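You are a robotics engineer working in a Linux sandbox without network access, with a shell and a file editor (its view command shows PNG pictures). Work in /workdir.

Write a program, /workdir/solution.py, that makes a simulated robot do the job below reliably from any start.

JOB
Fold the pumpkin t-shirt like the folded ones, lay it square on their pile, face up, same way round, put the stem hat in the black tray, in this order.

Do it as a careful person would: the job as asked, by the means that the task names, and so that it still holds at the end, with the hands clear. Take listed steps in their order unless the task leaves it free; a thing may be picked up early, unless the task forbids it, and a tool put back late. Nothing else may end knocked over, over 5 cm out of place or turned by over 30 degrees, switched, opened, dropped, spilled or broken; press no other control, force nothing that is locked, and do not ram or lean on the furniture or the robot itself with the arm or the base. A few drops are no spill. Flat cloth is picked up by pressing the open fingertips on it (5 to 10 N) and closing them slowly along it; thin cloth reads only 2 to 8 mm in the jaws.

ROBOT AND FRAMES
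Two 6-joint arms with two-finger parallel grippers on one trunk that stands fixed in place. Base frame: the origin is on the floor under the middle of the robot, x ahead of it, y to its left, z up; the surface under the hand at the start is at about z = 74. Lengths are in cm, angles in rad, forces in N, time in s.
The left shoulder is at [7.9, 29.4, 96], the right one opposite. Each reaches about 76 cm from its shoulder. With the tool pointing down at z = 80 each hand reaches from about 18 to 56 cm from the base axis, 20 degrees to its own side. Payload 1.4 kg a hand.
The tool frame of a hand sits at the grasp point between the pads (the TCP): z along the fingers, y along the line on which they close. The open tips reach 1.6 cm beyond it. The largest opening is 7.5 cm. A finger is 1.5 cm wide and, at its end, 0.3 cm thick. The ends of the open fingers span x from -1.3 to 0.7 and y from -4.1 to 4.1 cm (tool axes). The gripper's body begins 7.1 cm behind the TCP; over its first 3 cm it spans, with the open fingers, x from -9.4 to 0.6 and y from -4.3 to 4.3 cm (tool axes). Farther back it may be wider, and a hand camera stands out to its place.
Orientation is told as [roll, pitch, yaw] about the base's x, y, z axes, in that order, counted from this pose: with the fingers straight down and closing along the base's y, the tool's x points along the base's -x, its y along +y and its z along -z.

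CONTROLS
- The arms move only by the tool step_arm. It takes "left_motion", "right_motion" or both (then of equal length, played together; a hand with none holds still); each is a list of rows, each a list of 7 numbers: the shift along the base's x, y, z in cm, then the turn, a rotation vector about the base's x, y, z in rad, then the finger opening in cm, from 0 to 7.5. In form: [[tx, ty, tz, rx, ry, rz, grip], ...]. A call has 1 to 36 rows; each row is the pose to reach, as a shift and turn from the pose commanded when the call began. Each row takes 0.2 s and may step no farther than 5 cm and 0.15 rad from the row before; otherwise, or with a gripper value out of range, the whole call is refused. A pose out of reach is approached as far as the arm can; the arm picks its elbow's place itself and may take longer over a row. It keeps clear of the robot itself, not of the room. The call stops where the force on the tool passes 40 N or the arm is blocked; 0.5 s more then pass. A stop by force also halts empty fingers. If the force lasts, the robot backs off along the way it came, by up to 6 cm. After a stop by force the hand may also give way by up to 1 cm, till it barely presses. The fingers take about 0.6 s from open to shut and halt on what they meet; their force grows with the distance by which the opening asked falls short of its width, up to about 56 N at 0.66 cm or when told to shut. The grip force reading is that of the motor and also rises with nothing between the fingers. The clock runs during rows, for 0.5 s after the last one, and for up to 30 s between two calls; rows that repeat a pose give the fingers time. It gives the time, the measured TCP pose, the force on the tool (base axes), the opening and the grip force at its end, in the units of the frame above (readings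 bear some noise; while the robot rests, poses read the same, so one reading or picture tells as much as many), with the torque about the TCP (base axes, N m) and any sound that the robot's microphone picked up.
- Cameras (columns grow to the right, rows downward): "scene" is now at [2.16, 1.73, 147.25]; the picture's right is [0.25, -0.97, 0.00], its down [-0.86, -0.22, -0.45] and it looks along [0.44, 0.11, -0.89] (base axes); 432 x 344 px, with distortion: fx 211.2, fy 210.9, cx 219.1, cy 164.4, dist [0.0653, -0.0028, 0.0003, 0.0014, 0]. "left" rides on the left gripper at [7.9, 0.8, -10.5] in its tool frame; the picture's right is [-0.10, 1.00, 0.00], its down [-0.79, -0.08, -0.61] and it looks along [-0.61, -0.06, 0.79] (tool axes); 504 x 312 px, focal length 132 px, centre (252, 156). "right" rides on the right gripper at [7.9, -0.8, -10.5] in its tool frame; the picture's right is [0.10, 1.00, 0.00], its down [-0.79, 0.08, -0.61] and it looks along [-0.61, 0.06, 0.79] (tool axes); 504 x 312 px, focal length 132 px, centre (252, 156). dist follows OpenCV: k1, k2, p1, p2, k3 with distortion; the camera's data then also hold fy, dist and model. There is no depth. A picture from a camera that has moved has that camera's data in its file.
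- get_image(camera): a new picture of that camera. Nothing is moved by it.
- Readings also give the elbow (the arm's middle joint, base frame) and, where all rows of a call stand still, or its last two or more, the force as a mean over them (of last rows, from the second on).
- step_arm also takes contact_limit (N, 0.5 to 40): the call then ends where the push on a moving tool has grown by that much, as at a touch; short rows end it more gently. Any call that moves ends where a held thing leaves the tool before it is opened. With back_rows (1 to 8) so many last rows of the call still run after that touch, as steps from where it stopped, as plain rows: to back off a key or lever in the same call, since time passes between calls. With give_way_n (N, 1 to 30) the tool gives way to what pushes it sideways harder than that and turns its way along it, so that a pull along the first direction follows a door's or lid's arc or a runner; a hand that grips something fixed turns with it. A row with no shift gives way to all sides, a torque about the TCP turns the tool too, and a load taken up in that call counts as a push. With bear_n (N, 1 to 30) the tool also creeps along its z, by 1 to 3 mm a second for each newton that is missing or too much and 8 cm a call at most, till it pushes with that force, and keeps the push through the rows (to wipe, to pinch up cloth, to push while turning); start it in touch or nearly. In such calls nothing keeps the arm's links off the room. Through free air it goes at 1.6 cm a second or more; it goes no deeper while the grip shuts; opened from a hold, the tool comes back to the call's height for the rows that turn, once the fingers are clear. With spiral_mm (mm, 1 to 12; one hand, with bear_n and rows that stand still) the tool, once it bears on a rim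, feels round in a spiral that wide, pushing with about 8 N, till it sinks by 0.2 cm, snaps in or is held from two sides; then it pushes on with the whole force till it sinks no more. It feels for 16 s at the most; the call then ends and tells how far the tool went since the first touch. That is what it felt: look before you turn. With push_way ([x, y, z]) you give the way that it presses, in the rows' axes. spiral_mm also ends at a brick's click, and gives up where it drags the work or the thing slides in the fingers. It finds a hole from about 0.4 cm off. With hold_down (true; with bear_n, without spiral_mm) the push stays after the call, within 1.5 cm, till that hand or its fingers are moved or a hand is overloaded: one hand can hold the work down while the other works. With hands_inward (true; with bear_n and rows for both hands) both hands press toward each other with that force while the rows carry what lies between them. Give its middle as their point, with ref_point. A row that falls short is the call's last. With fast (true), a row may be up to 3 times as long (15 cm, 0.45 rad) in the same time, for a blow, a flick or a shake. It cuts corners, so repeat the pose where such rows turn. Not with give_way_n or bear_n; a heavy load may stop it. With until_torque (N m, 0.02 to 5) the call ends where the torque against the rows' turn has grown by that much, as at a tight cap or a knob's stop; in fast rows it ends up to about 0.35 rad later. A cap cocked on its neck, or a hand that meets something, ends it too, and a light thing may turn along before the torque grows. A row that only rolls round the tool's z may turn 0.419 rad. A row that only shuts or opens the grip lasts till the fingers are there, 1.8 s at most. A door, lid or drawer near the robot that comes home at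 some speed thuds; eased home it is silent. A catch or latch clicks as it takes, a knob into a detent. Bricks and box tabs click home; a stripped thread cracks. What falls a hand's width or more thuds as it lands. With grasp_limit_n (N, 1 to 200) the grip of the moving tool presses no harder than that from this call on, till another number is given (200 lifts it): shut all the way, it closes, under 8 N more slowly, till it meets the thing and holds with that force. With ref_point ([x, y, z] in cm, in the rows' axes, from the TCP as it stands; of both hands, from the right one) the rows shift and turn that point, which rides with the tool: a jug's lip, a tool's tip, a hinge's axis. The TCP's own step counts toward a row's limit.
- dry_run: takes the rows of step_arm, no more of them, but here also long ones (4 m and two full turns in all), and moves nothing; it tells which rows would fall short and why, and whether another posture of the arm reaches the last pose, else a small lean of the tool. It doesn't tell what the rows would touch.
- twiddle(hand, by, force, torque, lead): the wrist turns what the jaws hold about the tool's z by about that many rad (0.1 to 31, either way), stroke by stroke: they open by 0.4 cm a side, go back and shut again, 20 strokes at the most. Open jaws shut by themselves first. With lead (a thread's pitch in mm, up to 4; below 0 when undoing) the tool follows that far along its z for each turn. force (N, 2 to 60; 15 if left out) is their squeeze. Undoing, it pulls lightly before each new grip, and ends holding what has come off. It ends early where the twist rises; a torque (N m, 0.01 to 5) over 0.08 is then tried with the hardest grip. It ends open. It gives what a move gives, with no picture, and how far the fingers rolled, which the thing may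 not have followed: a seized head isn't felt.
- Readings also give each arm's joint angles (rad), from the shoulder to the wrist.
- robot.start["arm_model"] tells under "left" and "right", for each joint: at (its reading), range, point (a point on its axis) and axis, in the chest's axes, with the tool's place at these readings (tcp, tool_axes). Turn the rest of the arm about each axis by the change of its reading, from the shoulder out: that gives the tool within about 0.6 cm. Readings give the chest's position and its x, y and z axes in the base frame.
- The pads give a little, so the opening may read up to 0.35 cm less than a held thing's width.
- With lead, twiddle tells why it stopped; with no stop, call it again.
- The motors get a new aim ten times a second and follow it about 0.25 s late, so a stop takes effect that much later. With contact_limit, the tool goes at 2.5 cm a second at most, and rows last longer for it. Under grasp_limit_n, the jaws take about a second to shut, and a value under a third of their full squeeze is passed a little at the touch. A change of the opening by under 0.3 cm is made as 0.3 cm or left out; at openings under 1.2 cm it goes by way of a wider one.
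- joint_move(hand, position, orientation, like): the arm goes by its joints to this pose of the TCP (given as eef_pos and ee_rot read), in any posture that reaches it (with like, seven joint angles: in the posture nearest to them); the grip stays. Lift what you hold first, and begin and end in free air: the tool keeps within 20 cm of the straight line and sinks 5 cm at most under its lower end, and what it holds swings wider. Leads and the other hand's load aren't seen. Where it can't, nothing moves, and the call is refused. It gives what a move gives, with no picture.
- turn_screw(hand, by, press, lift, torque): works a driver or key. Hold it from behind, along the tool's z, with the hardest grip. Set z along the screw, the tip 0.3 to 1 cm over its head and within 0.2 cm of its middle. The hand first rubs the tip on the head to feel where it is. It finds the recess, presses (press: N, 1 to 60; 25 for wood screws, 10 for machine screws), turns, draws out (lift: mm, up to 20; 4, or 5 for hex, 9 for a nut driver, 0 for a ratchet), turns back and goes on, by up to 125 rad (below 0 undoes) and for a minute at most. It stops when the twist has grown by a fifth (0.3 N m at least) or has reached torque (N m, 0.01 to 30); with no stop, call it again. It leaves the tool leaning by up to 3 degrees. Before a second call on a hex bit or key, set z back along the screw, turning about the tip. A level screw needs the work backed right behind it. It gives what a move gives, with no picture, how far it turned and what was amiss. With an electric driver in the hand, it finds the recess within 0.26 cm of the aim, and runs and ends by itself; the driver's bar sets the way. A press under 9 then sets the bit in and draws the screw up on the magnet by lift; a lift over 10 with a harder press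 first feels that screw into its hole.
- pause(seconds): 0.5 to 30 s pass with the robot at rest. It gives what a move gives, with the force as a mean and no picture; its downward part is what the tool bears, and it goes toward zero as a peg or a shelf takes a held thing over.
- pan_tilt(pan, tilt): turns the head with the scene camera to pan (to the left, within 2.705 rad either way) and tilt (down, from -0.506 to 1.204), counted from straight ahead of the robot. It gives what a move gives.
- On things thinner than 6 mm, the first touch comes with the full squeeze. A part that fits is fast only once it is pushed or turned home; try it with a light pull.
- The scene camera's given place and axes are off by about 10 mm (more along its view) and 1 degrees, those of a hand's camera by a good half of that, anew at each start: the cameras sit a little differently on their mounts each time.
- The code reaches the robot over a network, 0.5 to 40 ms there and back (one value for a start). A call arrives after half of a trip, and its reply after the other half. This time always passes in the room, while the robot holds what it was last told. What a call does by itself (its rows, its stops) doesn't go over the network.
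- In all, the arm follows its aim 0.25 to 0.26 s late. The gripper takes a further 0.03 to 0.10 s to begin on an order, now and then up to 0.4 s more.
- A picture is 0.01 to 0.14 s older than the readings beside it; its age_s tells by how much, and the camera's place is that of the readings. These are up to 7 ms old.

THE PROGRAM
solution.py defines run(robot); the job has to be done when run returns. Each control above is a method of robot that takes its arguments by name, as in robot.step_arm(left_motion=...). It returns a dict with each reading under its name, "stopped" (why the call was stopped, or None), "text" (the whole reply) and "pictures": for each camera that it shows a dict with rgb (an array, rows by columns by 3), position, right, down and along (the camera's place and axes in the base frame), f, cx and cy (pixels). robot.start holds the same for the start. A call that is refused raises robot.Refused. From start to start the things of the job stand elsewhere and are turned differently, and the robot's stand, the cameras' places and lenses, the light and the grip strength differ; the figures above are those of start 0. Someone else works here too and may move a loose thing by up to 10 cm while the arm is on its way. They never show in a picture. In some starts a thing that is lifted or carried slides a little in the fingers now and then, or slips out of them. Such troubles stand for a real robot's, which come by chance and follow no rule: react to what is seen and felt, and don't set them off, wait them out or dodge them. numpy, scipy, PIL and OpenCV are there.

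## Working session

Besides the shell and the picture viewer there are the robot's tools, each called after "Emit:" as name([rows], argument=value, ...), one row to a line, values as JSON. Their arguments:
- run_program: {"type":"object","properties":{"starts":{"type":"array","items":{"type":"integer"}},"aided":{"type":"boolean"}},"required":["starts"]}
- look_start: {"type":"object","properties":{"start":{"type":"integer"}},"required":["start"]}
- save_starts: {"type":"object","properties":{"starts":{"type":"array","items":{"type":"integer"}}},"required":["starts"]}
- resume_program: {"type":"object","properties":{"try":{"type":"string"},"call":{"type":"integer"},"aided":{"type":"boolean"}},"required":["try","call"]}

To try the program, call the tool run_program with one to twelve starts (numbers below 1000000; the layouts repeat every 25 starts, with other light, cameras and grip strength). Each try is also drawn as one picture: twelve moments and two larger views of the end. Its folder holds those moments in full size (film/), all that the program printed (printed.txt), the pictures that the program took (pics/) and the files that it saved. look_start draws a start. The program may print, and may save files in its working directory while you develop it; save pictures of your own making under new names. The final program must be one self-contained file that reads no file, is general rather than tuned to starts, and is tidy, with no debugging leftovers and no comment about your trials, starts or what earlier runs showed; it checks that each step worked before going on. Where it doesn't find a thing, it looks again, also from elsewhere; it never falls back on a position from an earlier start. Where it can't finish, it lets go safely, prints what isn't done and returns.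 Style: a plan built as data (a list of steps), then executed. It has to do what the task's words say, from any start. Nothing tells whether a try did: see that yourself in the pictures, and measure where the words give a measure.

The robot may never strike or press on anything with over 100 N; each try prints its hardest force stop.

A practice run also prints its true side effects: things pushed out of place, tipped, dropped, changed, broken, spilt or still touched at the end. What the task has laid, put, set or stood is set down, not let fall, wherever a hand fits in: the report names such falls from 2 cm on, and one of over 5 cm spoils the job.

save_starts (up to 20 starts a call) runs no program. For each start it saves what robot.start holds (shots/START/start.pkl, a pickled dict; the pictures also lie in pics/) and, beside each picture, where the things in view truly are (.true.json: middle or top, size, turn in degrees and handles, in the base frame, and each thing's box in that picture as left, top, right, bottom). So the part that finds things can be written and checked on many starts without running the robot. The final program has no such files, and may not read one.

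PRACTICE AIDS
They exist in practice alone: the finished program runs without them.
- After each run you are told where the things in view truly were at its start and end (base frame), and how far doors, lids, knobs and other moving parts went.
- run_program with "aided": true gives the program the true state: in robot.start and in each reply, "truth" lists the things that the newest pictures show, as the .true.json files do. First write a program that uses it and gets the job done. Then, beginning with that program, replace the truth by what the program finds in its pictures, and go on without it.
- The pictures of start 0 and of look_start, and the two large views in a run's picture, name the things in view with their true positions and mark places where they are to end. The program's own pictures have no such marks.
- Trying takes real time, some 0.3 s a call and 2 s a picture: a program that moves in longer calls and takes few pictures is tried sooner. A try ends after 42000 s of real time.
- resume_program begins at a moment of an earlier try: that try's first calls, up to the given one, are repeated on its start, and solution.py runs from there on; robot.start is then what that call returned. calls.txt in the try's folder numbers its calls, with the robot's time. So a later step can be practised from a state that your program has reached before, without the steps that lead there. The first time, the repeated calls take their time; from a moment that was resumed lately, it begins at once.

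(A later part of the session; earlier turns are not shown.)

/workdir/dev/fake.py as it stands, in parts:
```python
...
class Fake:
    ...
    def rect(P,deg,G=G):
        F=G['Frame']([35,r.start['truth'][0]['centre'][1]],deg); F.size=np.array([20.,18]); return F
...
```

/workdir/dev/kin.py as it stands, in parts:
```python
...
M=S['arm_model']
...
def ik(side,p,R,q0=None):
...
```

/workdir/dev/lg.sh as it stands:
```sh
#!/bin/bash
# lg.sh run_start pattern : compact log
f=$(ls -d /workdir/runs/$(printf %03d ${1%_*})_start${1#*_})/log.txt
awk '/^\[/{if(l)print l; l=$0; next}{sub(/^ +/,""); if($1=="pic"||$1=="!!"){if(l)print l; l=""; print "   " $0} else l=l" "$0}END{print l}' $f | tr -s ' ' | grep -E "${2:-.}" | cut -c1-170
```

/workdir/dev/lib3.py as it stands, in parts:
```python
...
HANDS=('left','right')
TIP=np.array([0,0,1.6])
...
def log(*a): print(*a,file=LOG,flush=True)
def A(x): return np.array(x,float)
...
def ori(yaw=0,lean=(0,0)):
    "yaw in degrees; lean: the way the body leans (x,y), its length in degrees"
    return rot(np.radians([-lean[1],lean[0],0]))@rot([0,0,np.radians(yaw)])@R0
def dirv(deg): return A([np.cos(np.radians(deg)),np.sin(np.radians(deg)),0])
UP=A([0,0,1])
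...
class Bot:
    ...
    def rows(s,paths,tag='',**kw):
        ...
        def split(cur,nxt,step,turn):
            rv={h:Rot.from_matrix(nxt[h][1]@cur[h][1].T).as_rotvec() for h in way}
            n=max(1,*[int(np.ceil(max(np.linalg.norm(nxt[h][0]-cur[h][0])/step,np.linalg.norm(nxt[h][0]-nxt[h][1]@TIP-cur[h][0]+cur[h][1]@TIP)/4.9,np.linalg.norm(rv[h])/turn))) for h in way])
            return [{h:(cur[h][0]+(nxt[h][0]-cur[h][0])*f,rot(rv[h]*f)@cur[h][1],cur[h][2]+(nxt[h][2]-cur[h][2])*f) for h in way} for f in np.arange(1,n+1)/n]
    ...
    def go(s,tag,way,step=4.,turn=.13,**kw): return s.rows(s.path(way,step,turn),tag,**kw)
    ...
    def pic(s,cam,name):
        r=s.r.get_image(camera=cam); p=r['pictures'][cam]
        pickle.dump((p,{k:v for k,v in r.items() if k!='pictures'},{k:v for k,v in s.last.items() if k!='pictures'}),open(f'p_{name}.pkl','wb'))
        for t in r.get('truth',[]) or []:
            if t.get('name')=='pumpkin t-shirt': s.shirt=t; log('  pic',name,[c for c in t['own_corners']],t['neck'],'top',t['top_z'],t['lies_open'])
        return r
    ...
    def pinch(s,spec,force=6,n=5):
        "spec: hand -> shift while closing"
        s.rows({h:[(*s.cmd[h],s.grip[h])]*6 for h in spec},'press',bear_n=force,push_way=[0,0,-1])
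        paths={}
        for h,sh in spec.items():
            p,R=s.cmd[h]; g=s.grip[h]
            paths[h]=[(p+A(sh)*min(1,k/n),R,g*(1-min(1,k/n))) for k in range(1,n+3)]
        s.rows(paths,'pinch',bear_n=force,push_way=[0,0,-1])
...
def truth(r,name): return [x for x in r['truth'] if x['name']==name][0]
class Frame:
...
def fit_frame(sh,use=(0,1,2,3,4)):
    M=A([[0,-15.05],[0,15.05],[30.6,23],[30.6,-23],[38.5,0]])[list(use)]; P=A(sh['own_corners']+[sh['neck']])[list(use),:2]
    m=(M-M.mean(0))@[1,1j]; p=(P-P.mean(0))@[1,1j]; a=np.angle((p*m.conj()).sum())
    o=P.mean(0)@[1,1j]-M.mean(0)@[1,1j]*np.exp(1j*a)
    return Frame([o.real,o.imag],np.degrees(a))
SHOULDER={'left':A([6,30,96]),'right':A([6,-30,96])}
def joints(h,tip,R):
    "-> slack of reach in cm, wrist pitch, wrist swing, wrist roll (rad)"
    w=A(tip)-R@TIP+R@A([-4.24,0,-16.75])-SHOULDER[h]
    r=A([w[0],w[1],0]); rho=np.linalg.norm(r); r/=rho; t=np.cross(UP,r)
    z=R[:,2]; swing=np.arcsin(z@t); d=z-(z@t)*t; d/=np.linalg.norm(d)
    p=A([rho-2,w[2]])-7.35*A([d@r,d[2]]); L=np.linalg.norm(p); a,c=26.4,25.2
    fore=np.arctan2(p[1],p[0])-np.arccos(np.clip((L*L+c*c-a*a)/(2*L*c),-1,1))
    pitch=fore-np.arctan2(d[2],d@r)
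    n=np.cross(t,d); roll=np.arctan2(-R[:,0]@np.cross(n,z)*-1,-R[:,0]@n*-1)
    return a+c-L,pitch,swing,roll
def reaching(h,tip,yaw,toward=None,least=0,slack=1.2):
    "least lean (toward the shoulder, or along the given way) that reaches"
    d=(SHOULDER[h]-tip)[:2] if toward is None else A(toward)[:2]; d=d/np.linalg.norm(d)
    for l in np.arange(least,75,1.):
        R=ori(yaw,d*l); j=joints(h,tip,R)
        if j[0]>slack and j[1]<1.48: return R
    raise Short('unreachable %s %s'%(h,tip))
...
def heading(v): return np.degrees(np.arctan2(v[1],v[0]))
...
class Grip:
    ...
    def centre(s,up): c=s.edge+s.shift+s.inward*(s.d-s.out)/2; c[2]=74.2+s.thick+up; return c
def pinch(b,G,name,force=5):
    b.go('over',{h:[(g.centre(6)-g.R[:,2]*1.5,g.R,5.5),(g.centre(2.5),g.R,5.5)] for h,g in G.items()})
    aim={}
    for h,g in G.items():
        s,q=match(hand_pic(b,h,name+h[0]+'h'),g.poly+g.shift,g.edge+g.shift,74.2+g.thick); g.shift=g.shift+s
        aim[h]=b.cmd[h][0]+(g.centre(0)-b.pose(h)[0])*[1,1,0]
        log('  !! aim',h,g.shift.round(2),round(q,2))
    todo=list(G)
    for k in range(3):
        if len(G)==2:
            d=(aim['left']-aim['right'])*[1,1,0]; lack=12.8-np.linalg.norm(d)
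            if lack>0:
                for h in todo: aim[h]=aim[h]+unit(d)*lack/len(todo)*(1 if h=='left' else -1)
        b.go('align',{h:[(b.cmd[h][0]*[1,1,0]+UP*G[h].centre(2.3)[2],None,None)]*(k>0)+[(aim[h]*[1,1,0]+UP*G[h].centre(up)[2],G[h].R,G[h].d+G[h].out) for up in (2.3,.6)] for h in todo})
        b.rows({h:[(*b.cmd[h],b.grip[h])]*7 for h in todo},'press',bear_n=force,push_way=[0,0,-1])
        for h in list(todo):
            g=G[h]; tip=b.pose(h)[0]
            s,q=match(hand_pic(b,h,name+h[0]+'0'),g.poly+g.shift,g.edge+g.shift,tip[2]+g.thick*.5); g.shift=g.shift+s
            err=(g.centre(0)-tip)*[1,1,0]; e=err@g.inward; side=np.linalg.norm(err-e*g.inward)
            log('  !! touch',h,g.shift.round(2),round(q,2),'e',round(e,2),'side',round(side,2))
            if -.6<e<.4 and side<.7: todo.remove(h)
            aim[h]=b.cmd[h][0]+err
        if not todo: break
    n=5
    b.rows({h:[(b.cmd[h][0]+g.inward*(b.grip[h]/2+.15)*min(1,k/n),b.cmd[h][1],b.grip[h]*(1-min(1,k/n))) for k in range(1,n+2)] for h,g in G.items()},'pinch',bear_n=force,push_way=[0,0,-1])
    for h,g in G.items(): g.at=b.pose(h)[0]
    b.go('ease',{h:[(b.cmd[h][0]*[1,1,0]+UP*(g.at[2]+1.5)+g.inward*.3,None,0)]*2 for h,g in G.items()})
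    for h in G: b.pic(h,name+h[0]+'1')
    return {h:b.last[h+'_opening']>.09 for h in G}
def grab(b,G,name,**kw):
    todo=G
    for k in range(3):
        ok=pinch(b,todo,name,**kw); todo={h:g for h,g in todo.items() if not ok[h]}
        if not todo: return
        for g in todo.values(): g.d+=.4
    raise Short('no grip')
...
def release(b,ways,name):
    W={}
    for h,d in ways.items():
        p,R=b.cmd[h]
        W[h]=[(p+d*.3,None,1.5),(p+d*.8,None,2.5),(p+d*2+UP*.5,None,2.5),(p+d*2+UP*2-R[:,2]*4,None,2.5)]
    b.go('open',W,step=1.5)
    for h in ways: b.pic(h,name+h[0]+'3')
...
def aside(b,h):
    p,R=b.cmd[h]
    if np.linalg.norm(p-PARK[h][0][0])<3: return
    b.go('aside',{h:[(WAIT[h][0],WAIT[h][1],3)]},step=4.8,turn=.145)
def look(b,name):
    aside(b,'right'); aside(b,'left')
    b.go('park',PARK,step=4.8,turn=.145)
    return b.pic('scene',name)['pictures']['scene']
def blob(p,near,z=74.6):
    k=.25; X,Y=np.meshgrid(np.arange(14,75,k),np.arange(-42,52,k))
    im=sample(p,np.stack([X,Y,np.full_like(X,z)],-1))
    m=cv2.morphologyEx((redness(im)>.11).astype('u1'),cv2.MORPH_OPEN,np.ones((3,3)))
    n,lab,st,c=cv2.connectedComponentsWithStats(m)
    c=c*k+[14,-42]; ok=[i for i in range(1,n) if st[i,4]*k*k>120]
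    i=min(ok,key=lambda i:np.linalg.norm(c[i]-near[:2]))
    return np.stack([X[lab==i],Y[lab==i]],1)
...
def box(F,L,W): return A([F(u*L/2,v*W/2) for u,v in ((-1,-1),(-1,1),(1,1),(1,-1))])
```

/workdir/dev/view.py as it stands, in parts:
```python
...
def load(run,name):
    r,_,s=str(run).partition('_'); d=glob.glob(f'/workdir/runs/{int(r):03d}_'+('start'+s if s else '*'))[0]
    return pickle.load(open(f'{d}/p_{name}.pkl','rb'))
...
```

View /workdir/v/o.png

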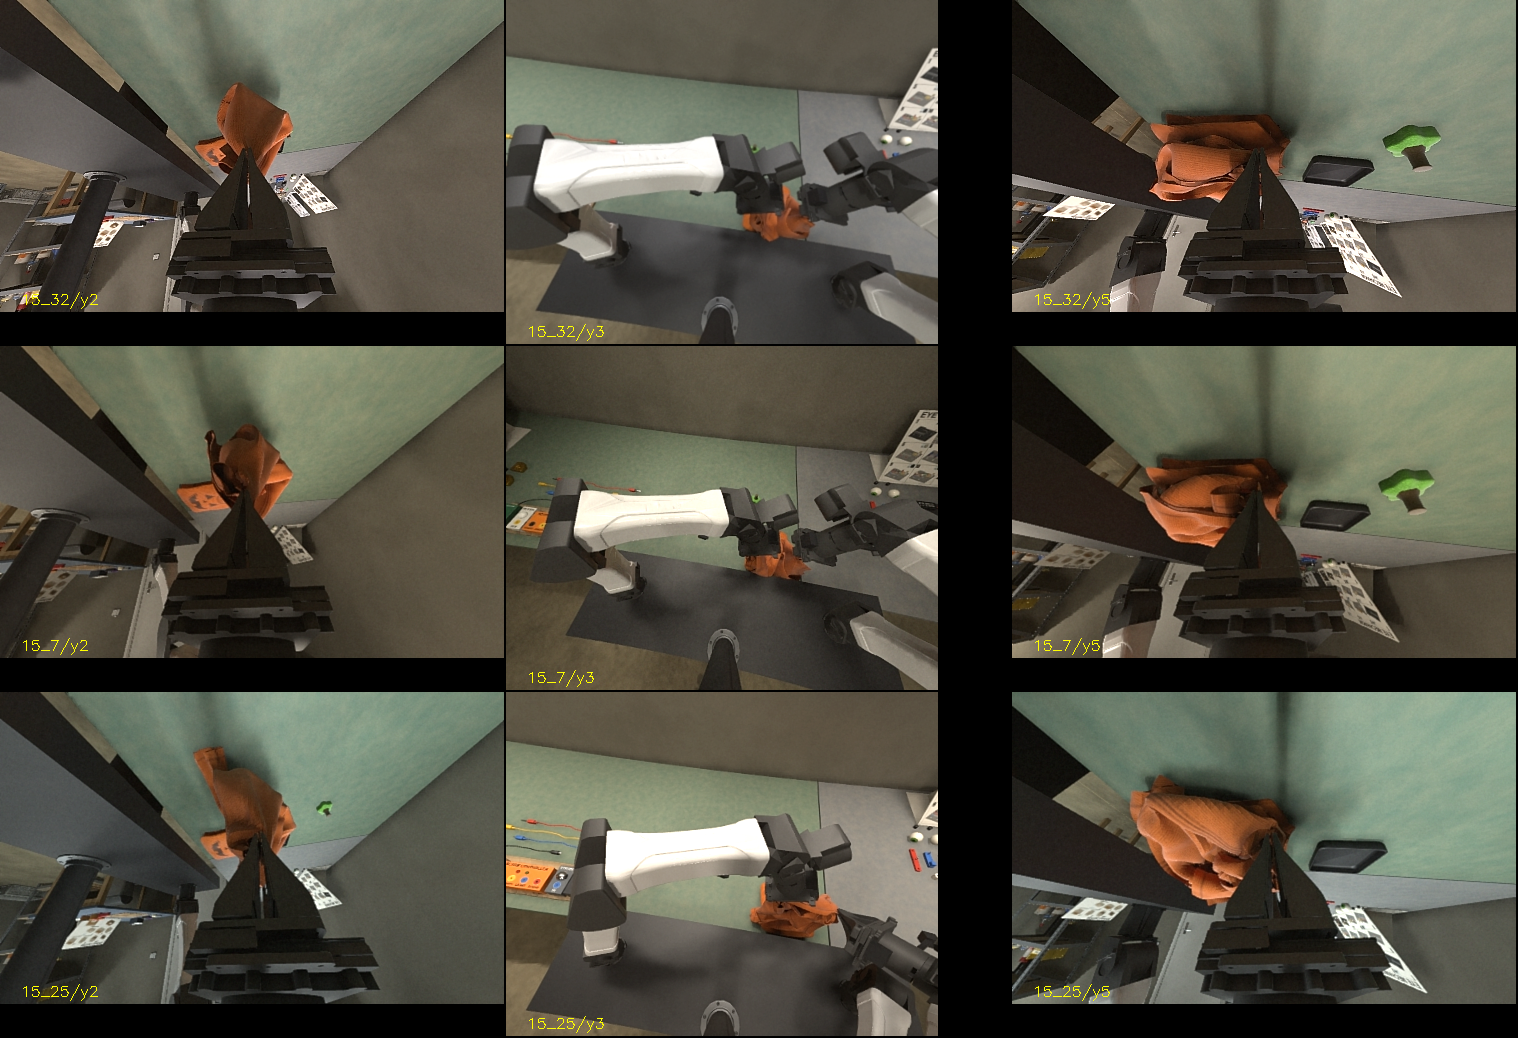

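```bash
cd /workdir/dev
cat view.py | head -30; cat > t2.py <<'E'
from view import *
np.set_printoptions(precision=1,suppress=True,linewidth=200)
def sh(run,nm):
    p,r,l=load(run,nm); t=[t for t in r['truth'] if t['name']=='pumpkin t-shirt'][0]; return np.array(t['own_corners']+[t['neck']]),l
for s in (0,1,30,6,32):
    print('==',s)
    for nm in ('xl1','x2','x3','x5','xl3','X','T'):
        c,l=sh(f'15_{s}',nm); L=np.array(l['left_eef_pos']); R=np.array(l['right_eef_pos'])
        print(nm.ljust(4),'hemL',c[1],'hemR',c[0],'neck',c[4][:2],'sep',np.linalg.norm(c[1]-c[0]).round(1),'| L',L,'R',R,np.linalg.norm(L-R).round(1))
E
python3 t2.py; grep -n . ../runs/015_start30/calls.txt | sed -n '84,112p' | cut -c1-90
```

```text
import numpy as np, cv2, pickle, sys, glob, os
def project(p,P):
    d=np.asarray(P,float)-p['position']; z=d@p['along']; x=d@p['right']/z; y=d@p['down']/z
    if 'dist' in p:
        k1,k2,p1,p2,k3=p['dist']; r=x*x+y*y; s=1+k1*r+k2*r*r+k3*r**3
        x,y=x*s+2*p1*x*y+p2*(r+2*x*x),y*s+p1*(r+2*y*y)+2*p2*x*y
    u=p['cx']+p['f']*x; v=p['cy']+p.get('fy',p['f'])*y
    return np.where(z>0,u,-1),np.where(z>0,v,-1)
def top(p,z=74.3,x=(12,72),y=(-42,52),s=8,grid=True):
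    X,Y=np.meshgrid(np.arange(x[1],x[0],-1/s),np.arange(y[1],y[0],-1/s),indexing='ij')
    u,v=project(p,np.stack([X,Y,np.full_like(X,z)],-1))
    im=cv2.remap(np.ascontiguousarray(p['rgb'][:,:,::-1]),u.astype('f4'),v.astype('f4'),cv2.INTER_CUBIC)
    if grid:
        for a in range(int(np.ceil(x[0]/10))*10,x[1],10):
            cv2.putText(im,str(a),(0,int((x[1]-a)*s)+4),0,.4,(255,255,255),1)
            for b in range(int(np.ceil(y[0]/10))*10,y[1],10):
                cv2.drawMarker(im,(int((y[1]-b)*s),int((x[1]-a)*s)),(255,255,255),0,5)
                cv2.putText(im,str(b),(int((y[1]-b)*s)-8,10),0,.4,(255,255,255),1)
    return im
def tile(ims,n):
    h=max(i.shape[0] for i in ims); w=max(i.shape[1] for i in ims)
    ims=[cv2.copyMakeBorder(i,0,h-i.shape[0]+2,0,w-i.shape[1]+2,0) for i in ims]
    while len(ims)%n: ims.append(np.zeros_like(ims[0]))
    return np.vstack([np.hstack(ims[i:i+n]) for i in range(0,len(ims),n)])
def load(run,name):
    r,_,s=str(run).partition('_'); d=glob.glob(f'/workdir/runs/{int(r):03d}_'+('start'+s if s else '*'))[0]
    return pickle.load(open(f'{d}/p_{name}.pkl','rb'))
if __name__=='__main__':
    # view.py run cols name[:t] ...   (t: top view)
    run=sys.argv[1]; ims=[]
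== 0
xl1  hemL [25.9 25.6 76.6] hemR [25.2 12.1 76.4] neck [61.1 18. ] sep 13.5 | L [26.3 27.5 77.8] R [25.2 10.3 77.1] 17.2
x2   hemL [26.9 25.9 95.8] hemR [27.1 13.3 95.5] neck [51.8 19.5] sep 12.6 | L [27.4 27.7 97.3] R [27.2 11.2 96.2] 16.5
x3   hemL [45.5 25.7 83.8] hemR [45.3 12.7 84.4] neck [51.8 19.5] sep 13.0 | L [46.  27.4 84.9] R [45.3 10.7 84.5] 16.7
x5   hemL [50.3 25.5 77.9] hemR [50.3 12.6 78.7] neck [51.9 19.5] sep 12.9 | L [50.9 27.2 79. ] R [50.4 10.7 78.6] 16.5
xl3  hemL [52.8 25.  76.2] hemR [54.2 13.1 74.6] neck [51.9 19.5] sep 12.1 | L [52.7 28.7 83.3] R [52.3  8.2 82.5] 20.5
X    hemL [52.8 25.  76.2] hemR [54.2 13.1 74.6] neck [51.9 19.5] sep 12.1 | L [24.  49.5 99.4] R [ 23.8 -44.5  99.4] 94.0
T    hemL [29.   6.  75.8] hemR [27.9 17.1 74.2] neck [30.4 10.8] sep 11.3 | L [24.  49.6 98.9] R [ 23.9 -44.5  99.4] 94.2
== 1
xl1  hemL [25.7 30.4 75.4] hemR [24.6 17.1 76.8] neck [60.6 23.7] sep 13.4 | L [25.5 31.1 77.6] R [25.5 15.3 76.5] 15.8
x2   hemL [26.9 30.3 94.4] hemR [26.2 18.5 96.9] neck [50.9 24.2] sep 12.1 | L [26.7 31.2 97. ] R [27.1 16.5 96.6] 14.8
x3   hemL [44.1 30.8 82.1] hemR [43.5 17.9 85.2] neck [50.8 24.3] sep 13.3 | L [44.4 31.4 84.5] R [44.2 16.3 84.4] 15.0
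x5   hemL [48.6 31.  76.5] hemR [48.3 18.1 79.5] neck [51.  24.2] sep 13.2 | L [49.1 31.4 78.7] R [49.1 16.6 78.6] 14.9
xl3  hemL [49.2 30.9 76. ] hemR [52.6 18.1 74.4] neck [50.9 24.2] sep 13.3 | L [51.  32.9 83.1] R [51.  13.7 82.1] 19.2
X    hemL [49.2 30.9 76. ] hemR [52.6 18.1 74.4] neck [50.9 24.2] sep 13.3 | L [23.8 49.6 99.3] R [ 23.6 -44.5  99.5] 94.1
T    hemL [29.7 12.  76. ] hemR [29.2 25.1 74.3] neck [29.5 18.8] sep 13.2 | L [23.9 49.4 97.5] R [ 23.6 -44.7  99.6] 94.1
== 30
xl1  hemL [25.1 26.5 77.3] hemR [23.5 14.9 76.2] neck [60.4 19.9] sep 11.8 | L [25.3 28.5 77.6] R [25.1 11.4 76.9] 17.0
x2   hemL [26.4 26.6 93.3] hemR [25.6 15.8 92.6] neck [53.6 21.2] sep 10.9 | L [26.6 28.7 93.8] R [26.5 12.  93.4] 16.7
x3   hemL [47.2 26.  84.4] hemR [46.7 15.  84.7] neck [53.5 21.3] sep 11.0 | L [47.5 27.9 84.7] R [47.2 11.2 84.6] 16.7
x5   hemL [52.2 25.9 78.6] hemR [51.5 14.7 79.2] neck [53.5 21.4] sep 11.2 | L [52.4 27.8 79. ] R [51.7 11.  78.7] 16.8
xl3  hemL [55.4 25.5 74.7] hemR [55.3 15.1 74.2] neck [53.5 21.4] sep 10.4 | L [54.1 29.  83. ] R [53.7  8.6 82.4] 20.5
X    hemL [55.4 25.5 74.7] hemR [55.3 15.1 74.2] neck [53.5 21.4] sep 10.4 | L [23.6 49.6 99.3] R [ 23.5 -44.6  99.5] 94.3
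T    hemL [29.   5.6 74.7] hemR [27.5 15.6 74.2] neck [30.6  9.6] sep 10.1 | L [23.2 49.6 97.3] R [ 23.5 -44.7  99.5] 94.3
== 6
xl1  hemL [25.  25.5 75.6] hemR [24.9 10.6 76.2] neck [60.7 19. ] sep 14.9 | L [25.5 28.3 77.4] R [24.2 10.3 77.4] 18.0
x2   hemL [25.4 25.9 95. ] hemR [26.9 11.8 95.1] neck [50.6 21.8] sep 14.2 | L [26.  28.7 97.1] R [26.2 11.2 96.4] 17.5
x3   hemL [43.4 26.1 83.5] hemR [44.3 11.8 83.7] neck [50.5 21.9] sep 14.3 | L [44.  28.3 84.6] R [44.  11.1 84.6] 17.3
x5   hemL [48.2 26.2 77.9] hemR [49.  11.7 77.7] neck [51.2 22.6] sep 14.5 | L [48.8 28.4 78.9] R [48.8 10.9 78.5] 17.5
xl3  hemL [49.3 26.2 76.4] hemR [51.3 12.6 76.3] neck [51.2 22.6] sep 13.7 | L [50.7 29.5 83.4] R [50.6  8.4 82.4] 21.0
X    hemL [49.3 26.2 76.4] hemR [51.3 12.6 76.3] neck [51.2 22.6] sep 13.7 | L [23.5 49.4 99.5] R [ 23.6 -44.6  99.3] 94.0
T    hemL [29.1  6.5 76.3] hemR [27.2 19.7 74.8] neck [27.9  8.9] sep 13.4 | L [23.4 49.7 98.9] R [ 23.6 -44.7  99.4] 94.4
== 32
xl1  hemL [25.1 28.6 76.1] hemR [24.5 19.9 76.9] neck [61.4 22.8] sep 8.8 | L [25.7 31.6 77.2] R [24.7 16.4 77.3] 15.2
x2   hemL [26.2 29.  92.5] hemR [27.5 21.3 92.7] neck [55.1 23.7] sep 7.8 | L [26.7 32.  94. ] R [26.5 17.1 93.3] 15.0
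x3   hemL [47.7 29.2 83.7] hemR [48.1 20.9 84.7] neck [55.1 23.7] sep 8.4 | L [48.4 31.7 84.8] R [48.  16.6 84.3] 15.1
x5   hemL [52.8 29.3 78. ] hemR [52.6 20.8 80. ] neck [56.2 24.6] sep 8.7 | L [53.6 31.8 79. ] R [52.8 16.7 78.9] 15.1
xl3  hemL [55.5 28.4 76.7] hemR [56.6 22.7 74.5] neck [56.1 24.6] sep 6.2 | L [55.3 33.2 83.2] R [54.  13.2 81.4] 20.1
X    hemL [55.5 28.4 76.7] hemR [56.6 22.7 74.5] neck [56.1 24.6] sep 6.2 | L [23.8 49.6 99.1] R [ 23.6 -44.9  99.4] 94.5
T    hemL [29.3 12.8 75.9] hemR [29.4 17.9 74.5] neck [29.6 15.6] sep 5.3 | L [23.7 49.4 98.8] R [ 23.6 -44.9  99.5] 94.3
84:84 96.0 s step_arm
85:85 98.5 s step_arm
86:86 101.6 s step_arm
87:87 101.6 s get_image
88:88 102.3 s step_arm
89:89 104.0 s step_arm
90:90 106.5 s step_arm
91:91 106.6 s get_image
92:92 109.5 s step_arm
93:93 111.7 s step_arm
94:94 111.7 s get_image
95:95 118.0 s step_arm
96:96 118.0 s get_image
97:97 119.1 s step_arm
98:98 122.0 s step_arm
99:99 124.0 s step_arm
100:100 125.3 s step_arm
101:101 125.3 s get_image
102:102 129.6 s step_arm
103:103 130.9 s step_arm
104:104 130.9 s get_image
105:105 130.9 s get_image
106:106 131.9 s step_arm
107:107 133.8 s step_arm
108:108 133.8 s get_image
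109:109 133.8 s get_image
110:110 135.1 s step_arm
111:111 137.1 s step_arm
112:112 137.1 s get_image
```

```bash
cd /workdir/dev; cat kin.py; python3 - <<'E'
import pickle,numpy as np
s=pickle.load(open('/workdir/shots/0/start.pkl','rb'))
for j in s['arm_model']['right']['joints'] if isinstance(s['arm_model']['right'],dict) and 'joints' in s['arm_model']['right'] else s['arm_model']['right']: print(j)
E
cat fake.py; ./lg.sh 15_30 'mount|pic (B|C|D|P|x2|X|T) '; grep -n get_image ../runs/015_start30/calls.txt | awk '{printf "%s:%s ",$1,$2}'
```

```text
import numpy as np, pickle
from scipy.spatial.transform import Rotation as Rot
from scipy.optimize import least_squares
S=pickle.load(open('/workdir/shots/0/start.pkl','rb'))
M=S['arm_model']
R0=np.diag([-1.,1,-1])
def fk(side,q):
    m=M[side]; R=np.eye(3); t=np.zeros(3)
    for i in range(7):
        a=np.array(m['axis'][i]); 
        if not a.any(): continue
        p=np.array(m['point'][i]); Ri=Rot.from_rotvec(a/np.linalg.norm(a)*(q[i]-m['at'][i])).as_matrix()
        t=t+R@(p-Ri@p); R=R@Ri
    return R@np.array(m['tcp'])+t+[0,0,96], R@np.array(m['tool_axes']).T
def ik(side,p,R,q0=None):
    m=M[side]; idx=[0,1,3,4,5,6]
    lo=np.array(m['range'])[idx,0]; hi=np.array(m['range'])[idx,1]
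    def full(x): q=np.zeros(7); q[idx]=x; return q
    def f(x):
        P,Q=fk(side,full(x)); return np.r_[P-p,20*Rot.from_matrix(Q@R.T).as_rotvec()]
    x0=np.array(m['at'] if q0 is None else q0)[idx]
    r=least_squares(f,np.clip(x0,lo+1e-3,hi-1e-3),bounds=(lo,hi),max_nfev=60)
    return full(r.x),np.linalg.norm(r.fun)
def pose(side,p,yaw,tilt):
    "yaw about z, then lean the fingers outward from the shoulder by tilt"
    sh=np.array([6,30 if side=='left' else -30]); d=np.array(p[:2])-sh; d=d/np.linalg.norm(d)
    ax=np.array([d[1],-d[0],0])
    return Rot.from_rotvec(ax*tilt).as_matrix()@Rot.from_euler('z',yaw).as_matrix()@R0
if __name__=='__main__':
    for z in (75.6,85,95,105,118):
      for rel in (0,1.57):
        out=[]
        for tilt in (0,15,30,45,60,75,90):
            ok=[]
            q=None
            for r in np.arange(10,80,2.):
                p=np.array([6+r,30,z]); qq,e=ik('left',p,pose('left',p,rel,np.radians(tilt)),q)
                if e<0.2: ok.append(r); q=qq
            out.append(f"{tilt}:{min(ok) if ok else None}-{max(ok) if ok else None}")
        print(z,rel,out)
at
range
point
axis
slides
tcp
tool_axes
# offline smoke test: an ideal robot that returns saved pictures
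import sys,pickle,glob,json,os,numpy as np,runpy
from scipy.spatial.transform import Rotation as Rot
class Fake:
    class Refused(Exception): pass
    def __init__(s,n):
        s.start=pickle.load(open(f'/workdir/shots/{n}/start.pkl','rb')); s.start['truth']=json.load(open(glob.glob(f'/workdir/shots/{n}/pics/*scene.true.json')[0]))['things']
        s.s=dict(s.start); s.s['stopped']=None; s.s['text']=''
    def step_arm(s,**kw):
        s.s=dict(s.s); n=None
        for h in ('left','right'):
            m=kw.get(h+'_motion')
            if m is None: continue
            m=np.array(m); assert len(m)<=36 and n in (None,len(m)); n=len(m)
            full=np.vstack([np.zeros(7),m]); st=np.linalg.norm(np.diff(full[:,:3],axis=0),axis=1).max(); r=Rot.from_rotvec(full[:,3:6]); tr=(r[1:]*r[:-1].inv()).magnitude().max()
            assert st<=5 and tr<=.15 and m[:,6].min()>=0 and m[:,6].max()<=7.5,(st,tr)
            s.s[h+'_eef_pos']=list(np.array(s.s[h+'_eef_pos'])+m[-1,:3]); s.s[h+'_ee_rot']=list((Rot.from_rotvec(m[-1,3:6])*Rot.from_euler('xyz',s.s[h+'_ee_rot'])).as_euler('xyz'))
            s.s[h+'_opening']=max(.25,m[-1,6])
            if 'bear_n' in kw: s.s[h+'_eef_pos'][2]=75.8
        s.s['time_s']+=.2*n+.5; return s.s
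    def get_image(s,camera): return s.s
    def pan_tilt(s,**k): return s.s
    def pause(s,**k): return s.s
    def dry_run(s,**k): return {'text':'all rows reachable'}
os.makedirs('/tmp/f',exist_ok=True); os.chdir('/tmp/f')
for n in sys.argv[1:]:
    g=runpy.run_path('/workdir/solution.py'); G=g['run'].__globals__
    G['match']=lambda *a,**k:(np.zeros(3),1.); G['mount_error']=lambda *a:np.zeros(3)
    def rect(P,deg,G=G):
        F=G['Frame']([35,r.start['truth'][0]['centre'][1]],deg); F.size=np.array([20.,18]); return F
    if 'blob' in G: G['blob']=lambda *a:None; G['rect']=rect
    os.environ['START']=n; r=Fake(int(n)%25); g['run'](r); print(n,'t',round(r.s['time_s']))
 !! mount left [-1.17734025 0.1046399 1.18196195]
 !! mount right [-0.68389568 0.12802604 -0.15570414]
 pic B [[23.2, 5.6, 74.2], [17.5, 24.2, 75.3], [47.6, 15.2, 75.0], [47.6, 22.8, 77.4]] [56.1, 20.5, 74.2] top 78.0 0.57
 pic D [[18.0, 14.8, 76.2], [17.1, 24.7, 75.3], [46.9, 14.8, 74.9], [46.0, 23.8, 76.7]] [55.6, 19.9, 74.2] top 77.1 0.56
 pic P [[23.2, 16.1, 76.2], [22.6, 26.0, 75.2], [52.2, 15.0, 74.9], [51.7, 24.1, 76.7]] [61.0, 19.9, 74.2] top 77.1 0.56
 pic x2 [[25.6, 15.8, 92.6], [26.4, 26.6, 93.3], [44.9, 16.0, 74.8], [44.1, 25.1, 76.7]] [53.6, 21.2, 74.2] top 94.1 0.42
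 pic X [[55.3, 15.1, 74.2], [55.4, 25.5, 74.7], [45.1, 16.0, 74.5], [44.6, 25.4, 75.4]] [53.5, 21.4, 74.2] top 77.4 0.29
 pic T [[27.5, 15.6, 74.2], [29.0, 5.6, 74.7], [37.8, 16.5, 74.5], [39.4, 7.3, 75.4]] [30.6, 9.6, 74.2] top 77.7 0.28
3:3:5.0 4:4:5.0 7:7:9.1 10:10:12.0 13:13:14.7 15:15:18.2 17:17:20.1 19:19:22.1 22:22:24.9 25:25:28.2 28:28:30.8 30:30:34.8 32:32:36.7 36:36:42.0 38:38:45.3 41:41:48.2 44:44:50.9 47:47:54.5 49:49:56.5 52:52:60.2 59:59:72.6 62:62:77.9 63:63:78.0 66:66:80.8 67:67:80.8 70:70:84.1 73:73:86.7 74:74:86.7 76:76:88.7 78:78:91.2 80:80:93.0 82:82:95.0 83:83:95.0 87:87:101.6 91:91:106.6 94:94:111.7 96:96:118.0 101:101:125.3 104:104:130.9 105:105:130.9 108:108:133.8 109:109:133.8 112:112:137.1 115:115:139.7 116:116:139.7 118:118:142.7 120:120:146.9 121:121:146.9 123:123:151.4 125:125:153.4 126:126:153.4 130:130:161.3 134:134:166.3 
```

```bash
cd /workdir/dev; cat > k2.py <<'E'
from kin import *
import os; os.chdir('/tmp')
exec(open('/workdir/dev/lib3.py').read())
np.set_printoptions(precision=2,suppress=True,linewidth=200)
print(np.array(M['right']['range']).T)
SIDES={'left':1,'right':-1}
def paired(h,deg,lx=0,out=22): s=SIDES[h]; return ori(deg-90*s,(dirv(deg)*lx+dirv(deg+90)*s*out)[:2])
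for h,ps in (('right',[(21,-17,97),(21,-23,97),(25,-30,97),(25,-33,97)]),('left',[(21,-3,97),(25,-19,97),(40,-19,80)])):
  for p in ps:
    for out in (25,40):
      row=[]
      for lx in (-45,-30,-15,0,15,30):
        R=paired(h,0,lx,out); q,e=ik(h,A(p)-R@TIP,R); row.append(f"{lx}:{'ok' if e<.2 else round(e,1)}")
      R=paired(h,0,0,out)
      print(h,p,out,' '.join(row),ik(h,A(p)-R@TIP,R)[0],np.round(joints(h,A(p),R),2))
E
python3 k2.py
```

```text
[[-2.58 -1.54  0.    0.03 -1.54  0.03 -2.06]
 [ 3.02  2.06  0.    3.05  1.54  3.11  2.06]]
right (21, -17, 97) 25 -45:ok -30:ok -15:ok 0:ok 15:ok 30:1.0 [ 0.55 -0.44  0.    2.14  1.2   1.2  -0.97] [21.66  1.44  0.37  0.98]
right (21, -17, 97) 40 -45:ok -30:ok -15:ok 0:ok 15:ok 30:1.2 [ 0.3  -0.52  0.    2.25  1.17  0.91 -1.19] [23.96  1.42  0.66  1.2 ]
right (21, -23, 97) 25 -45:ok -30:ok -15:ok 0:ok 15:ok 30:3.0 [ 0.22 -0.49  0.    2.16  1.37  1.15 -1.33] [22.03  1.61  0.43  1.35]
right (21, -23, 97) 40 -45:ok -30:ok -15:ok 0:ok 15:1.2 30:3.9 [-0.09 -0.45  0.    2.21  1.46  0.88 -1.69] [23.    1.71  0.69  1.7 ]
right (25, -30, 97) 25 -45:ok -30:ok -15:ok 0:ok 15:1.9 30:5.0 [-0.19 -0.27  0.    2.03  1.47  1.14 -1.78] [19.32  1.72  0.43  1.79]
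right (25, -30, 97) 40 -45:1.4 -30:1.1 -15:0.7 0:1.0 15:3.5 30:6.4 [-0.38 -0.19  0.    2.06  1.54  0.94 -2.03] [19.01  1.85  0.63  2.1 ]
right (25, -33, 97) 25 -45:0.7 -30:ok -15:ok 0:ok 15:2.6 30:5.6 [-0.34 -0.23  0.    2.    1.52  1.16 -1.94] [18.63  1.77  0.41  1.95]
right (25, -33, 97) 40 -45:3.1 -30:2.8 -15:2.4 0:2.2 15:4.5 30:7.2 [-0.46 -0.15  0.    2.03  1.54  0.99 -2.06] [17.86  1.91  0.58  2.24]
left (21, -3, 97) 25 -45:ok -30:ok -15:ok 0:ok 15:ok 30:ok [ 1.1   0.11  0.    1.7   0.94  1.38 -0.43] [13.31  1.18 -0.19 -0.44]
left (21, -3, 97) 40 -45:ok -30:ok -15:ok 0:ok 15:ok 30:ok [ 1.02 -0.1   0.    2.01  0.61  1.23 -0.44] [18.94  0.85 -0.34 -0.44]
left (25, -19, 97) 25 -45:ok -30:ok -15:ok 0:ok 15:1.4 30:3.0 [ 1.17  0.94  0.    0.44  1.36  1.41 -0.36] [ 0.38  1.58 -0.16 -0.36]
left (25, -19, 97) 40 -45:ok -30:ok -15:ok 0:ok 15:ok 30:ok [ 1.13  0.52  0.    1.26  0.71  1.3  -0.34] [ 6.64  0.95 -0.28 -0.35]
left (40, -19, 80) 25 -45:ok -30:ok -15:ok 0:0.8 15:3.4 30:6.2 [ 0.93  1.39  0.    0.24  1.12  1.32 -0.59] [-1.13  1.39 -0.26 -0.6 ]
left (40, -19, 80) 40 -45:ok -30:ok -15:ok 0:ok 15:0.2 30:3.1 [ 0.87  1.03  0.    1.04  0.5   1.15 -0.57] [ 4.21  0.73 -0.43 -0.57]
```

```bash
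cd /workdir/dev; python3 - <<'E'
from kin import *
np.set_printoptions(precision=3,suppress=True,linewidth=200)
for h in ('left','right'):
    m=M[h]
    for i in range(7): print(i,m['at'][i],m['point'][i],m['axis'][i])
    print(m['tcp'],m['tool_axes'],m['slides'])
S1=pickle.load(open('/workdir/shots/5/start.pkl','rb'))
print(S1['arm_model']['left']['point'],S1['arm_model']['left']['at'],S1['chest position'],S1['chest axes'])
E
```

```text
0 0.31503 [6.0, 30.0, -4.09] [0.0, 0.0, -1.0]
1 0.28117 [7.9, 29.38, 0.0] [0.3099, 0.9508, 0.0]
2 0.0 [7.9, 29.38, 0.0] [0.0, 0.0, 0.0]
3 1.60692 [14.87, 27.11, 25.36] [0.3099, 0.9508, 0.0]
4 1.24233 [38.78, 19.31, 23.42] [0.3099, 0.9508, 0.0]
5 1.57656 [42.61, 18.07, 16.07] [0.9507, -0.3099, 0.0113]
6 0.31573 [38.9, 19.3, 12.49] [-0.0125, -0.002, 0.9999]
[34.67, 19.32, -0.66] [[-0.9999, -0.0006, -0.0125], [-0.0007, 1.0, 0.002], [0.0125, 0.002, -0.9999]] [False, False, False, False, False, False, False]
0 0.51819 [6.0, -30.0, -4.09] [0.0, 0.0, 1.0]
1 0.2351 [7.74, -29.01, 0.0] [-0.4953, 0.8687, 0.0]
2 0.0 [7.74, -29.01, 0.0] [0.0, 0.0, 0.0]
3 1.66906 [13.08, -25.96, 25.67] [-0.4953, 0.8687, 0.0]
4 1.23203 [34.89, -13.52, 23.33] [-0.4953, 0.8687, 0.0]
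5 1.56486 [38.36, -11.55, 15.95] [-0.8687, -0.4953, -0.0054]
6 0.51871 [34.94, -13.48, 12.4] [0.0018, 0.0079, -1.0]
[30.56, -13.37, -0.71] [[-1.0, 0.0004, -0.0018], [0.0004, 1.0, 0.0079], [0.0018, 0.0079, -1.0]] [False, False, False, False, False, False, False]
[[6.0, 30.0, -4.09], [7.76, 29.05, 0.0], [7.76, 29.05, 0.0], [12.23, 26.62, 25.91], [34.41, 14.62, 26.48], [37.9, 12.73, 19.09], [34.42, 14.58, 15.56]] [0.4962, 0.19391, 0.0, 1.59401, 1.35106, 1.56224, 0.49463] [0.01, 0.01, 96.0] [[1.0, 0.0, 0.0], [0.0, 1.0, 0.0], [0.0, 0.0, 1.0]]
```

```bash
cd /workdir/dev; cp lib3.py lib4.py; python3 - <<'E'
s=open('lib4.py').read()
s=s.replace("pitch=fore-np.arctan2(d[2],d@r)","pitch=fore-np.arctan2(d[2],d@r)-.25")
s=s.replace("j[1]<1.48","j[1]<1.3")
s=s.replace("def pinch(b,G,name,force=5):","def pinch(b,G,name,force=5,move=1,n=5,tol=(-.6,.4),side_tol=.7):")
s=s.replace("if -.6<e<.4 and side<.7:","if tol[0]<e<tol[1] and side<side_tol:")
s=s.replace("    n=5\n","")
s=s.replace("g.inward*(b.grip[h]/2+.15)*min(1,k/n)","g.inward*move*(b.grip[h]/2+.15)*min(1,k/n)")
s+='''
def old_mounts(b,run):
    import glob,os
    if os.environ.get('START'): b.mount={h:np.zeros(3) for h in HANDS}; return
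    t=open('/workdir/runs/%03d_start%d/log.txt'%run).read()
    b.mount={h:A(re.search(r'mount %s \\[(.*?)\\]'%h,t).group(1).split()) for h in HANDS}
def run_no():
    import os
    return int(os.environ.get('RUN') or os.getcwd().split('/')[-1].split('_')[0])
'''
open('lib4.py','w').write(s)
E
cat > e12.py <<'E'
def F(b,*use): return fit_frame(b.shirt,use or (0,1,2,3,4))
def press(b,h,p,R,op,force):
    b.go('over',{h:[(p+UP*6-R[:,2],R,op),(p+UP*.8,R,op)]})
    b.rows({h:[(*b.cmd[h],op)]*8},'press',bear_n=force,push_way=[0,0,-1])
def lift_off(b,h):
    p,R=b.cmd[h]; b.go('up',{h:[(p+UP*4,R,None),(p+UP*5-R[:,2]*4,R,None)]})
def survey(b,p,name,h='left'):
    b.go('survey',{h:[(b.cmd[h][0]*[1,1,0]+UP*max(87,b.cmd[h][0][2]),None,None),(p*[1,1,0]+A([4,0,92]),ori(0 if h=='left' else 0),7)]},step=4.8,turn=.145); b.pic(h,name)
SIDES={'left':1,'right':-1}
def paired(h,deg,lx=0,out=22): s=SIDES[h]; return ori(deg-90*s,(dirv(deg)*lx+dirv(deg+90)*s*out)[:2])
def sideways(h,p,deg,lx=0):
    for out in range(25,36):
        R=paired(h,deg,lx,out)
        if joints(h,p,R)[0]>2.5: break
    return R
def cross(b,S,w,high):
    poly=A([S(0,w/2),S(30,w/2),S(30,-w/2),S(0,-w/2)]); v=w/2-2.3
    G={h:Grip(S(0,s*v),S.u,sideways(h,S(0,s*v),S.deg),2.4,poly,1.) for h,s in SIDES.items()}
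    b.go('near',{h:[(g.centre(9)+S.v*SIDES[h]*5+S.u*4,g.R,5.5)] for h,g in G.items()},step=4.8,turn=.145)
    grab(b,G,'x'); mid=(G['left'].at+G['right'].at)/2; half=np.linalg.norm(G['left'].at-G['right'].at)/2+1.
    def way(*w):
        return {h:[(mid+S.u*u+UP*z+S.v*s*half,sideways(h,mid+S.u*u+UP*z+S.v*s*half,S.deg,lx),0) for u,z,lx in w] for h,s in SIDES.items()}
    b.go('lift',way((.5,6,0),(1,high*.6,-5),(2,high,-10)),step=2.5); b.pic('left','x2'); b.pic('scene','x2s')
    e=(A(b.shirt['neck'])-mid)@S.u-4.3; mid=mid+S.v*((A(b.shirt['neck'])-mid)@S.v)
    b.go('over',way((e-11,min(high,14),-5),(e-4,7,0)),step=2.5); b.pic('left','x3'); b.pic('right','x4')
    e=(A(b.shirt['neck'])-mid)@S.u-4.3
    b.go('down',way((e-1.2,3.5,0),(e,1.,0),(e,1.,0)),step=2); b.pic('left','x5')
    release(b,{h:S.u for h in G},'x')
    b.go('apart',{h:[(b.cmd[h][0]+S.v*s*6+UP*2-S.u*3,None,None)] for h,s in SIDES.items()})
def turn(b,P,by,goal,force,name,op=7.4):
    h='left'; c=P(0,0,2.5); y0=heading(c-SHOULDER[h])+np.clip(-by/2,-100,100)
    press(b,h,c,ori(y0),op,force); b.pic(h,name+'0'); c=b.cmd[h][0]; d=(goal-P.o)*[1,1,0]
    b.go('turn',{h:[(c+d*k/4,ori(y0+by*k/4),op) for k in (1,2,3,4,4)]},step=1,bear_n=force,push_way=[0,0,-1])
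    b.pic(h,name+'1'); lift_off(b,h); b.go('back',{h:[(b.cmd[h][0]+UP*3,ori(y0+by/2),None)]},turn=.145)
def packet(b,name,move=True):
    p=look(b,name) if move else b.pic('scene',name)['pictures']['scene']
    sh=b.shirt; n=A(sh['neck'])-sh['centre']; P=rect(blob(p,A(sh['centre']),75.3),heading(n)); P.o=A([*sh['centre'][:2],74]); P.size+=.6; return P
def transfer(b,P,T,spec,**kw):
    L,W=P.size; Q=Frame(P.o,P.deg+180); Q.deg=(Q.deg+180)%360-180; poly=box(Q,L,W); v=W/2-2.3
    G={h:Grip(Q(-L/2,s*v),Q.u,sideways(h,Q(-L/2,s*v),Q.deg,spec[h][2]),spec[h][0],poly,1.5,spec[h][1]) for h,s in SIDES.items()}
    b.go('near',{h:[(g.centre(9)+Q.v*SIDES[h]*5+Q.u*3,g.R,5.5)] for h,g in G.items()},step=4.8,turn=.145)
    pinch(b,G,'y',tol=(-.8,.8),side_tol=1.,**kw); half=np.linalg.norm(G['left'].at-G['right'].at)/2+.8
    print('open',b.last['left_opening'],b.last['right_opening'])
    def way(*w):
        return {h:[(Q(u,s*half,z),sideways(h,Q(u,s*half,z),Q.deg,lx),0) for Q,u,z,lx in w] for h,s in SIDES.items()}
    b.go('lift',way((Q,-L/2+3,6,0),(Q,-L/2+5,11,0)),step=2.5); b.pic('left','y2'); b.pic('right','y2r'); b.pic('scene','y2s')
    print(b.shirt['own_corners'],b.shirt['neck'])
    if min(b.shirt['neck'][2],*[c[2] for c in b.shirt['own_corners'][:2]])<80: return False
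    b.go('lift',way((Q,-L/2+7,16,0),(Q,0,21,-5),(Q,0,24,-10)),step=2.5); b.pic('left','y3')
    b.go('carry',way((T,-5,24,-10),(T,-8.5,24,-10),(T,-8.5,22,-10)),step=2.5); b.pic('right','y4')
    b.go('lay',way((T,-6,20,-5),(T,-1,16,0),(T,3,11,5),(T,5.5,7,8),(T,6,5.5,8),(T,6,5.5,8)),step=2); b.pic('left','y5')
    release(b,{h:T.u for h in G},'y')
    b.go('apart',{h:[(b.cmd[h][0]+T.v*s*6+UP*2-T.u*3,None,None)] for h,s in SIDES.items()})
    return True
VAR={16:({'left':(3.8,1.4,0),'right':(3.8,1.4,-10)},dict(force=12,move=0,n=7))}
def main(b,robot):
    old_mounts(b,(15,0)); k=run_no()
    r=b.pic('scene','s'); p=r['pictures']['scene']
    t=truth(r,'folded pumpkin t-shirt'); T=Frame(t['centre'],t['yaw']+90)
    if b.shirt['lies_open']>.4:
        Q=rect(blob(p,A(b.shirt['centre'])),0); S=Frame(A(b.shirt['neck'])-38.5*Q.u,Q.deg)
        cross(b,S,Q.size[1]+.8,21); P=packet(b,'X')
        goal=A([37,T.o[1]+25,74])
        turn(b,P,-192-P.deg,goal,8,'t'); P=packet(b,'T')
    else: P=packet(b,'T',False)
    if transfer(b,P,T,VAR[k][0],**VAR[k][1]):
        aside(b,'left'); survey(b,T.o+A([2,0,0]),'ys','right'); look(b,'Y')
def run(robot):
    b=Bot(robot)
    try: main(b,robot)
    except Short as e: log('short',e)
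E
cat lib4.py e12.py > ../solution.py; RUN=16 python3 fake.py 0; ./lg.sh 15_0 'pic (B|C|D|P) |park' | cut -c1-60;  grep -n get_image ../runs/015_start0/calls.txt | awk '{printf "%s:%s ",$1,$2}' | cut -c1-300
```

```text
open 0.25 0.25
[[19.2, 3.4, 74.2], [19.2, 33.6, 74.3], [49.8, 41.5, 74.3], [49.8, -4.5, 74.3]] [57.7, 18.5, 74.2]
0 t 60
[42.8] park l [24.03 49.61 98.52] [ -0.4 -16.2 44.9] F [0.2,
 pic B [[19.5, 12.8, 74.7], [19.9, 25.7, 74.7], [48.8, 14.3,
[55.0] park l [24.18 49.92 97.78] [ 0. -16.6 44.7] F [1.3, 1
 pic P [[23.0, 13.0, 74.7], [23.7, 25.9, 74.7], [52.4, 14.0,
[93.1] park l [24.28 49.79 97.83] [ -0.2 -16.1 44.8] F [1.6,
[112.2] park l [24.37 49.93 97.35] [ -0.1 -16.6 44.6] F [0.0
[167.3] park l [23.87 49.8 97.52] [ -0.6 -16.1 44.9] F [0.8,
3:3:3.0 4:4:3.0 7:7:7.1 10:10:10.0 13:13:12.7 15:15:16.3 17:17:18.4 19:19:20.4 22:22:23.4 25:25:26.5 28:28:29.6 31:31:32.3 33:33:35.9 35:35:37.8 39:39:42.9 46:46:55.0 49:49:60.8 50:50:60.9 53:53:63.8 54:54:63.8 57:57:66.9 58:58:66.9 61:61:70.0 64:64:72.7 65:65:72.7 67:67:75.1 69:69:77.6 71:71:79.4 7
```

Emit:
resume_program(try="015_start0", call=46, aided=true)

```text
start 0: the program ran to its end; ended at 133 s after 66 calls; force stops 0; side effects: cs tee is still touched; picture: runs/016_start0/film.png
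truly, at the start (base frame, cm): pumpkin t-shirt middle [39.7, 18.5, 74.2], its own corners (two of the hem, then the upper outer ends) [[19.2, 3.4, 74.2], [19.2, 33.6, 74.3], [49.8, 41.5, 74.3], [49.8, -4.5, 74.3]], the middle of its top edge [57.7, 18.5, 74.2], 100% lying open; stem hat middle [62.2, -5.8, 76.3], turned 137.0 degrees; tray top [47.7, -21.5, 74.4], turned -90.0 degrees; folded pumpkin t-shirt middle [28.5, -16.6, 77.0], turned -89.0 degrees; folded pumpkin t-shirt middle [29.2, -17.2, 75.0], turned -91.0 degrees; black tray middle [47.7, -21.5, 74.9], turned -90.0 degrees; blue plug middle [40.2, 49.6, 74.7], turned 90.0 degrees; red plug middle [48.2, 49.3, 74.7], turned 90.0 degrees; yellow plug middle [44.2, 56.6, 74.7], turned 90.0 degrees
truly, at the end (base frame, cm): pumpkin t-shirt middle [38.6, 11.1, 76.4], its own corners (two of the hem, then the upper outer ends) [[33.2, 18.0, 83.8], [33.7, 5.3, 84.0], [37.3, 15.3, 75.1], [36.3, 6.9, 75.2]], the middle of its top edge [28.3, 11.1, 74.2], 27% lying open; stem hat middle [62.2, -5.8, 76.3], turned 137.0 degrees; tray top [47.7, -21.5, 74.4], turned -90.0 degrees; folded pumpkin t-shirt middle [28.5, -16.6, 77.0], turned -89.0 degrees; folded pumpkin t-shirt middle [29.2, -17.2, 75.0], turned -91.0 degrees; black tray middle [47.7, -21.5, 74.9], turned -90.0 degrees; blue plug middle [40.2, 49.6, 74.7], turned 90.0 degrees; red plug middle [48.2, 49.3, 74.7], turned 90.0 degrees; yellow plug middle [44.2, 56.6, 74.7], turned 90.0 degrees
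open 0.34 0.22
[[33.2, 18.0, 83.8], [33.7, 5.3, 84.0], [37.3, 15.3, 75.1], [36.3, 6.9, 75.2]] [28.3, 11.1, 74.2]
```

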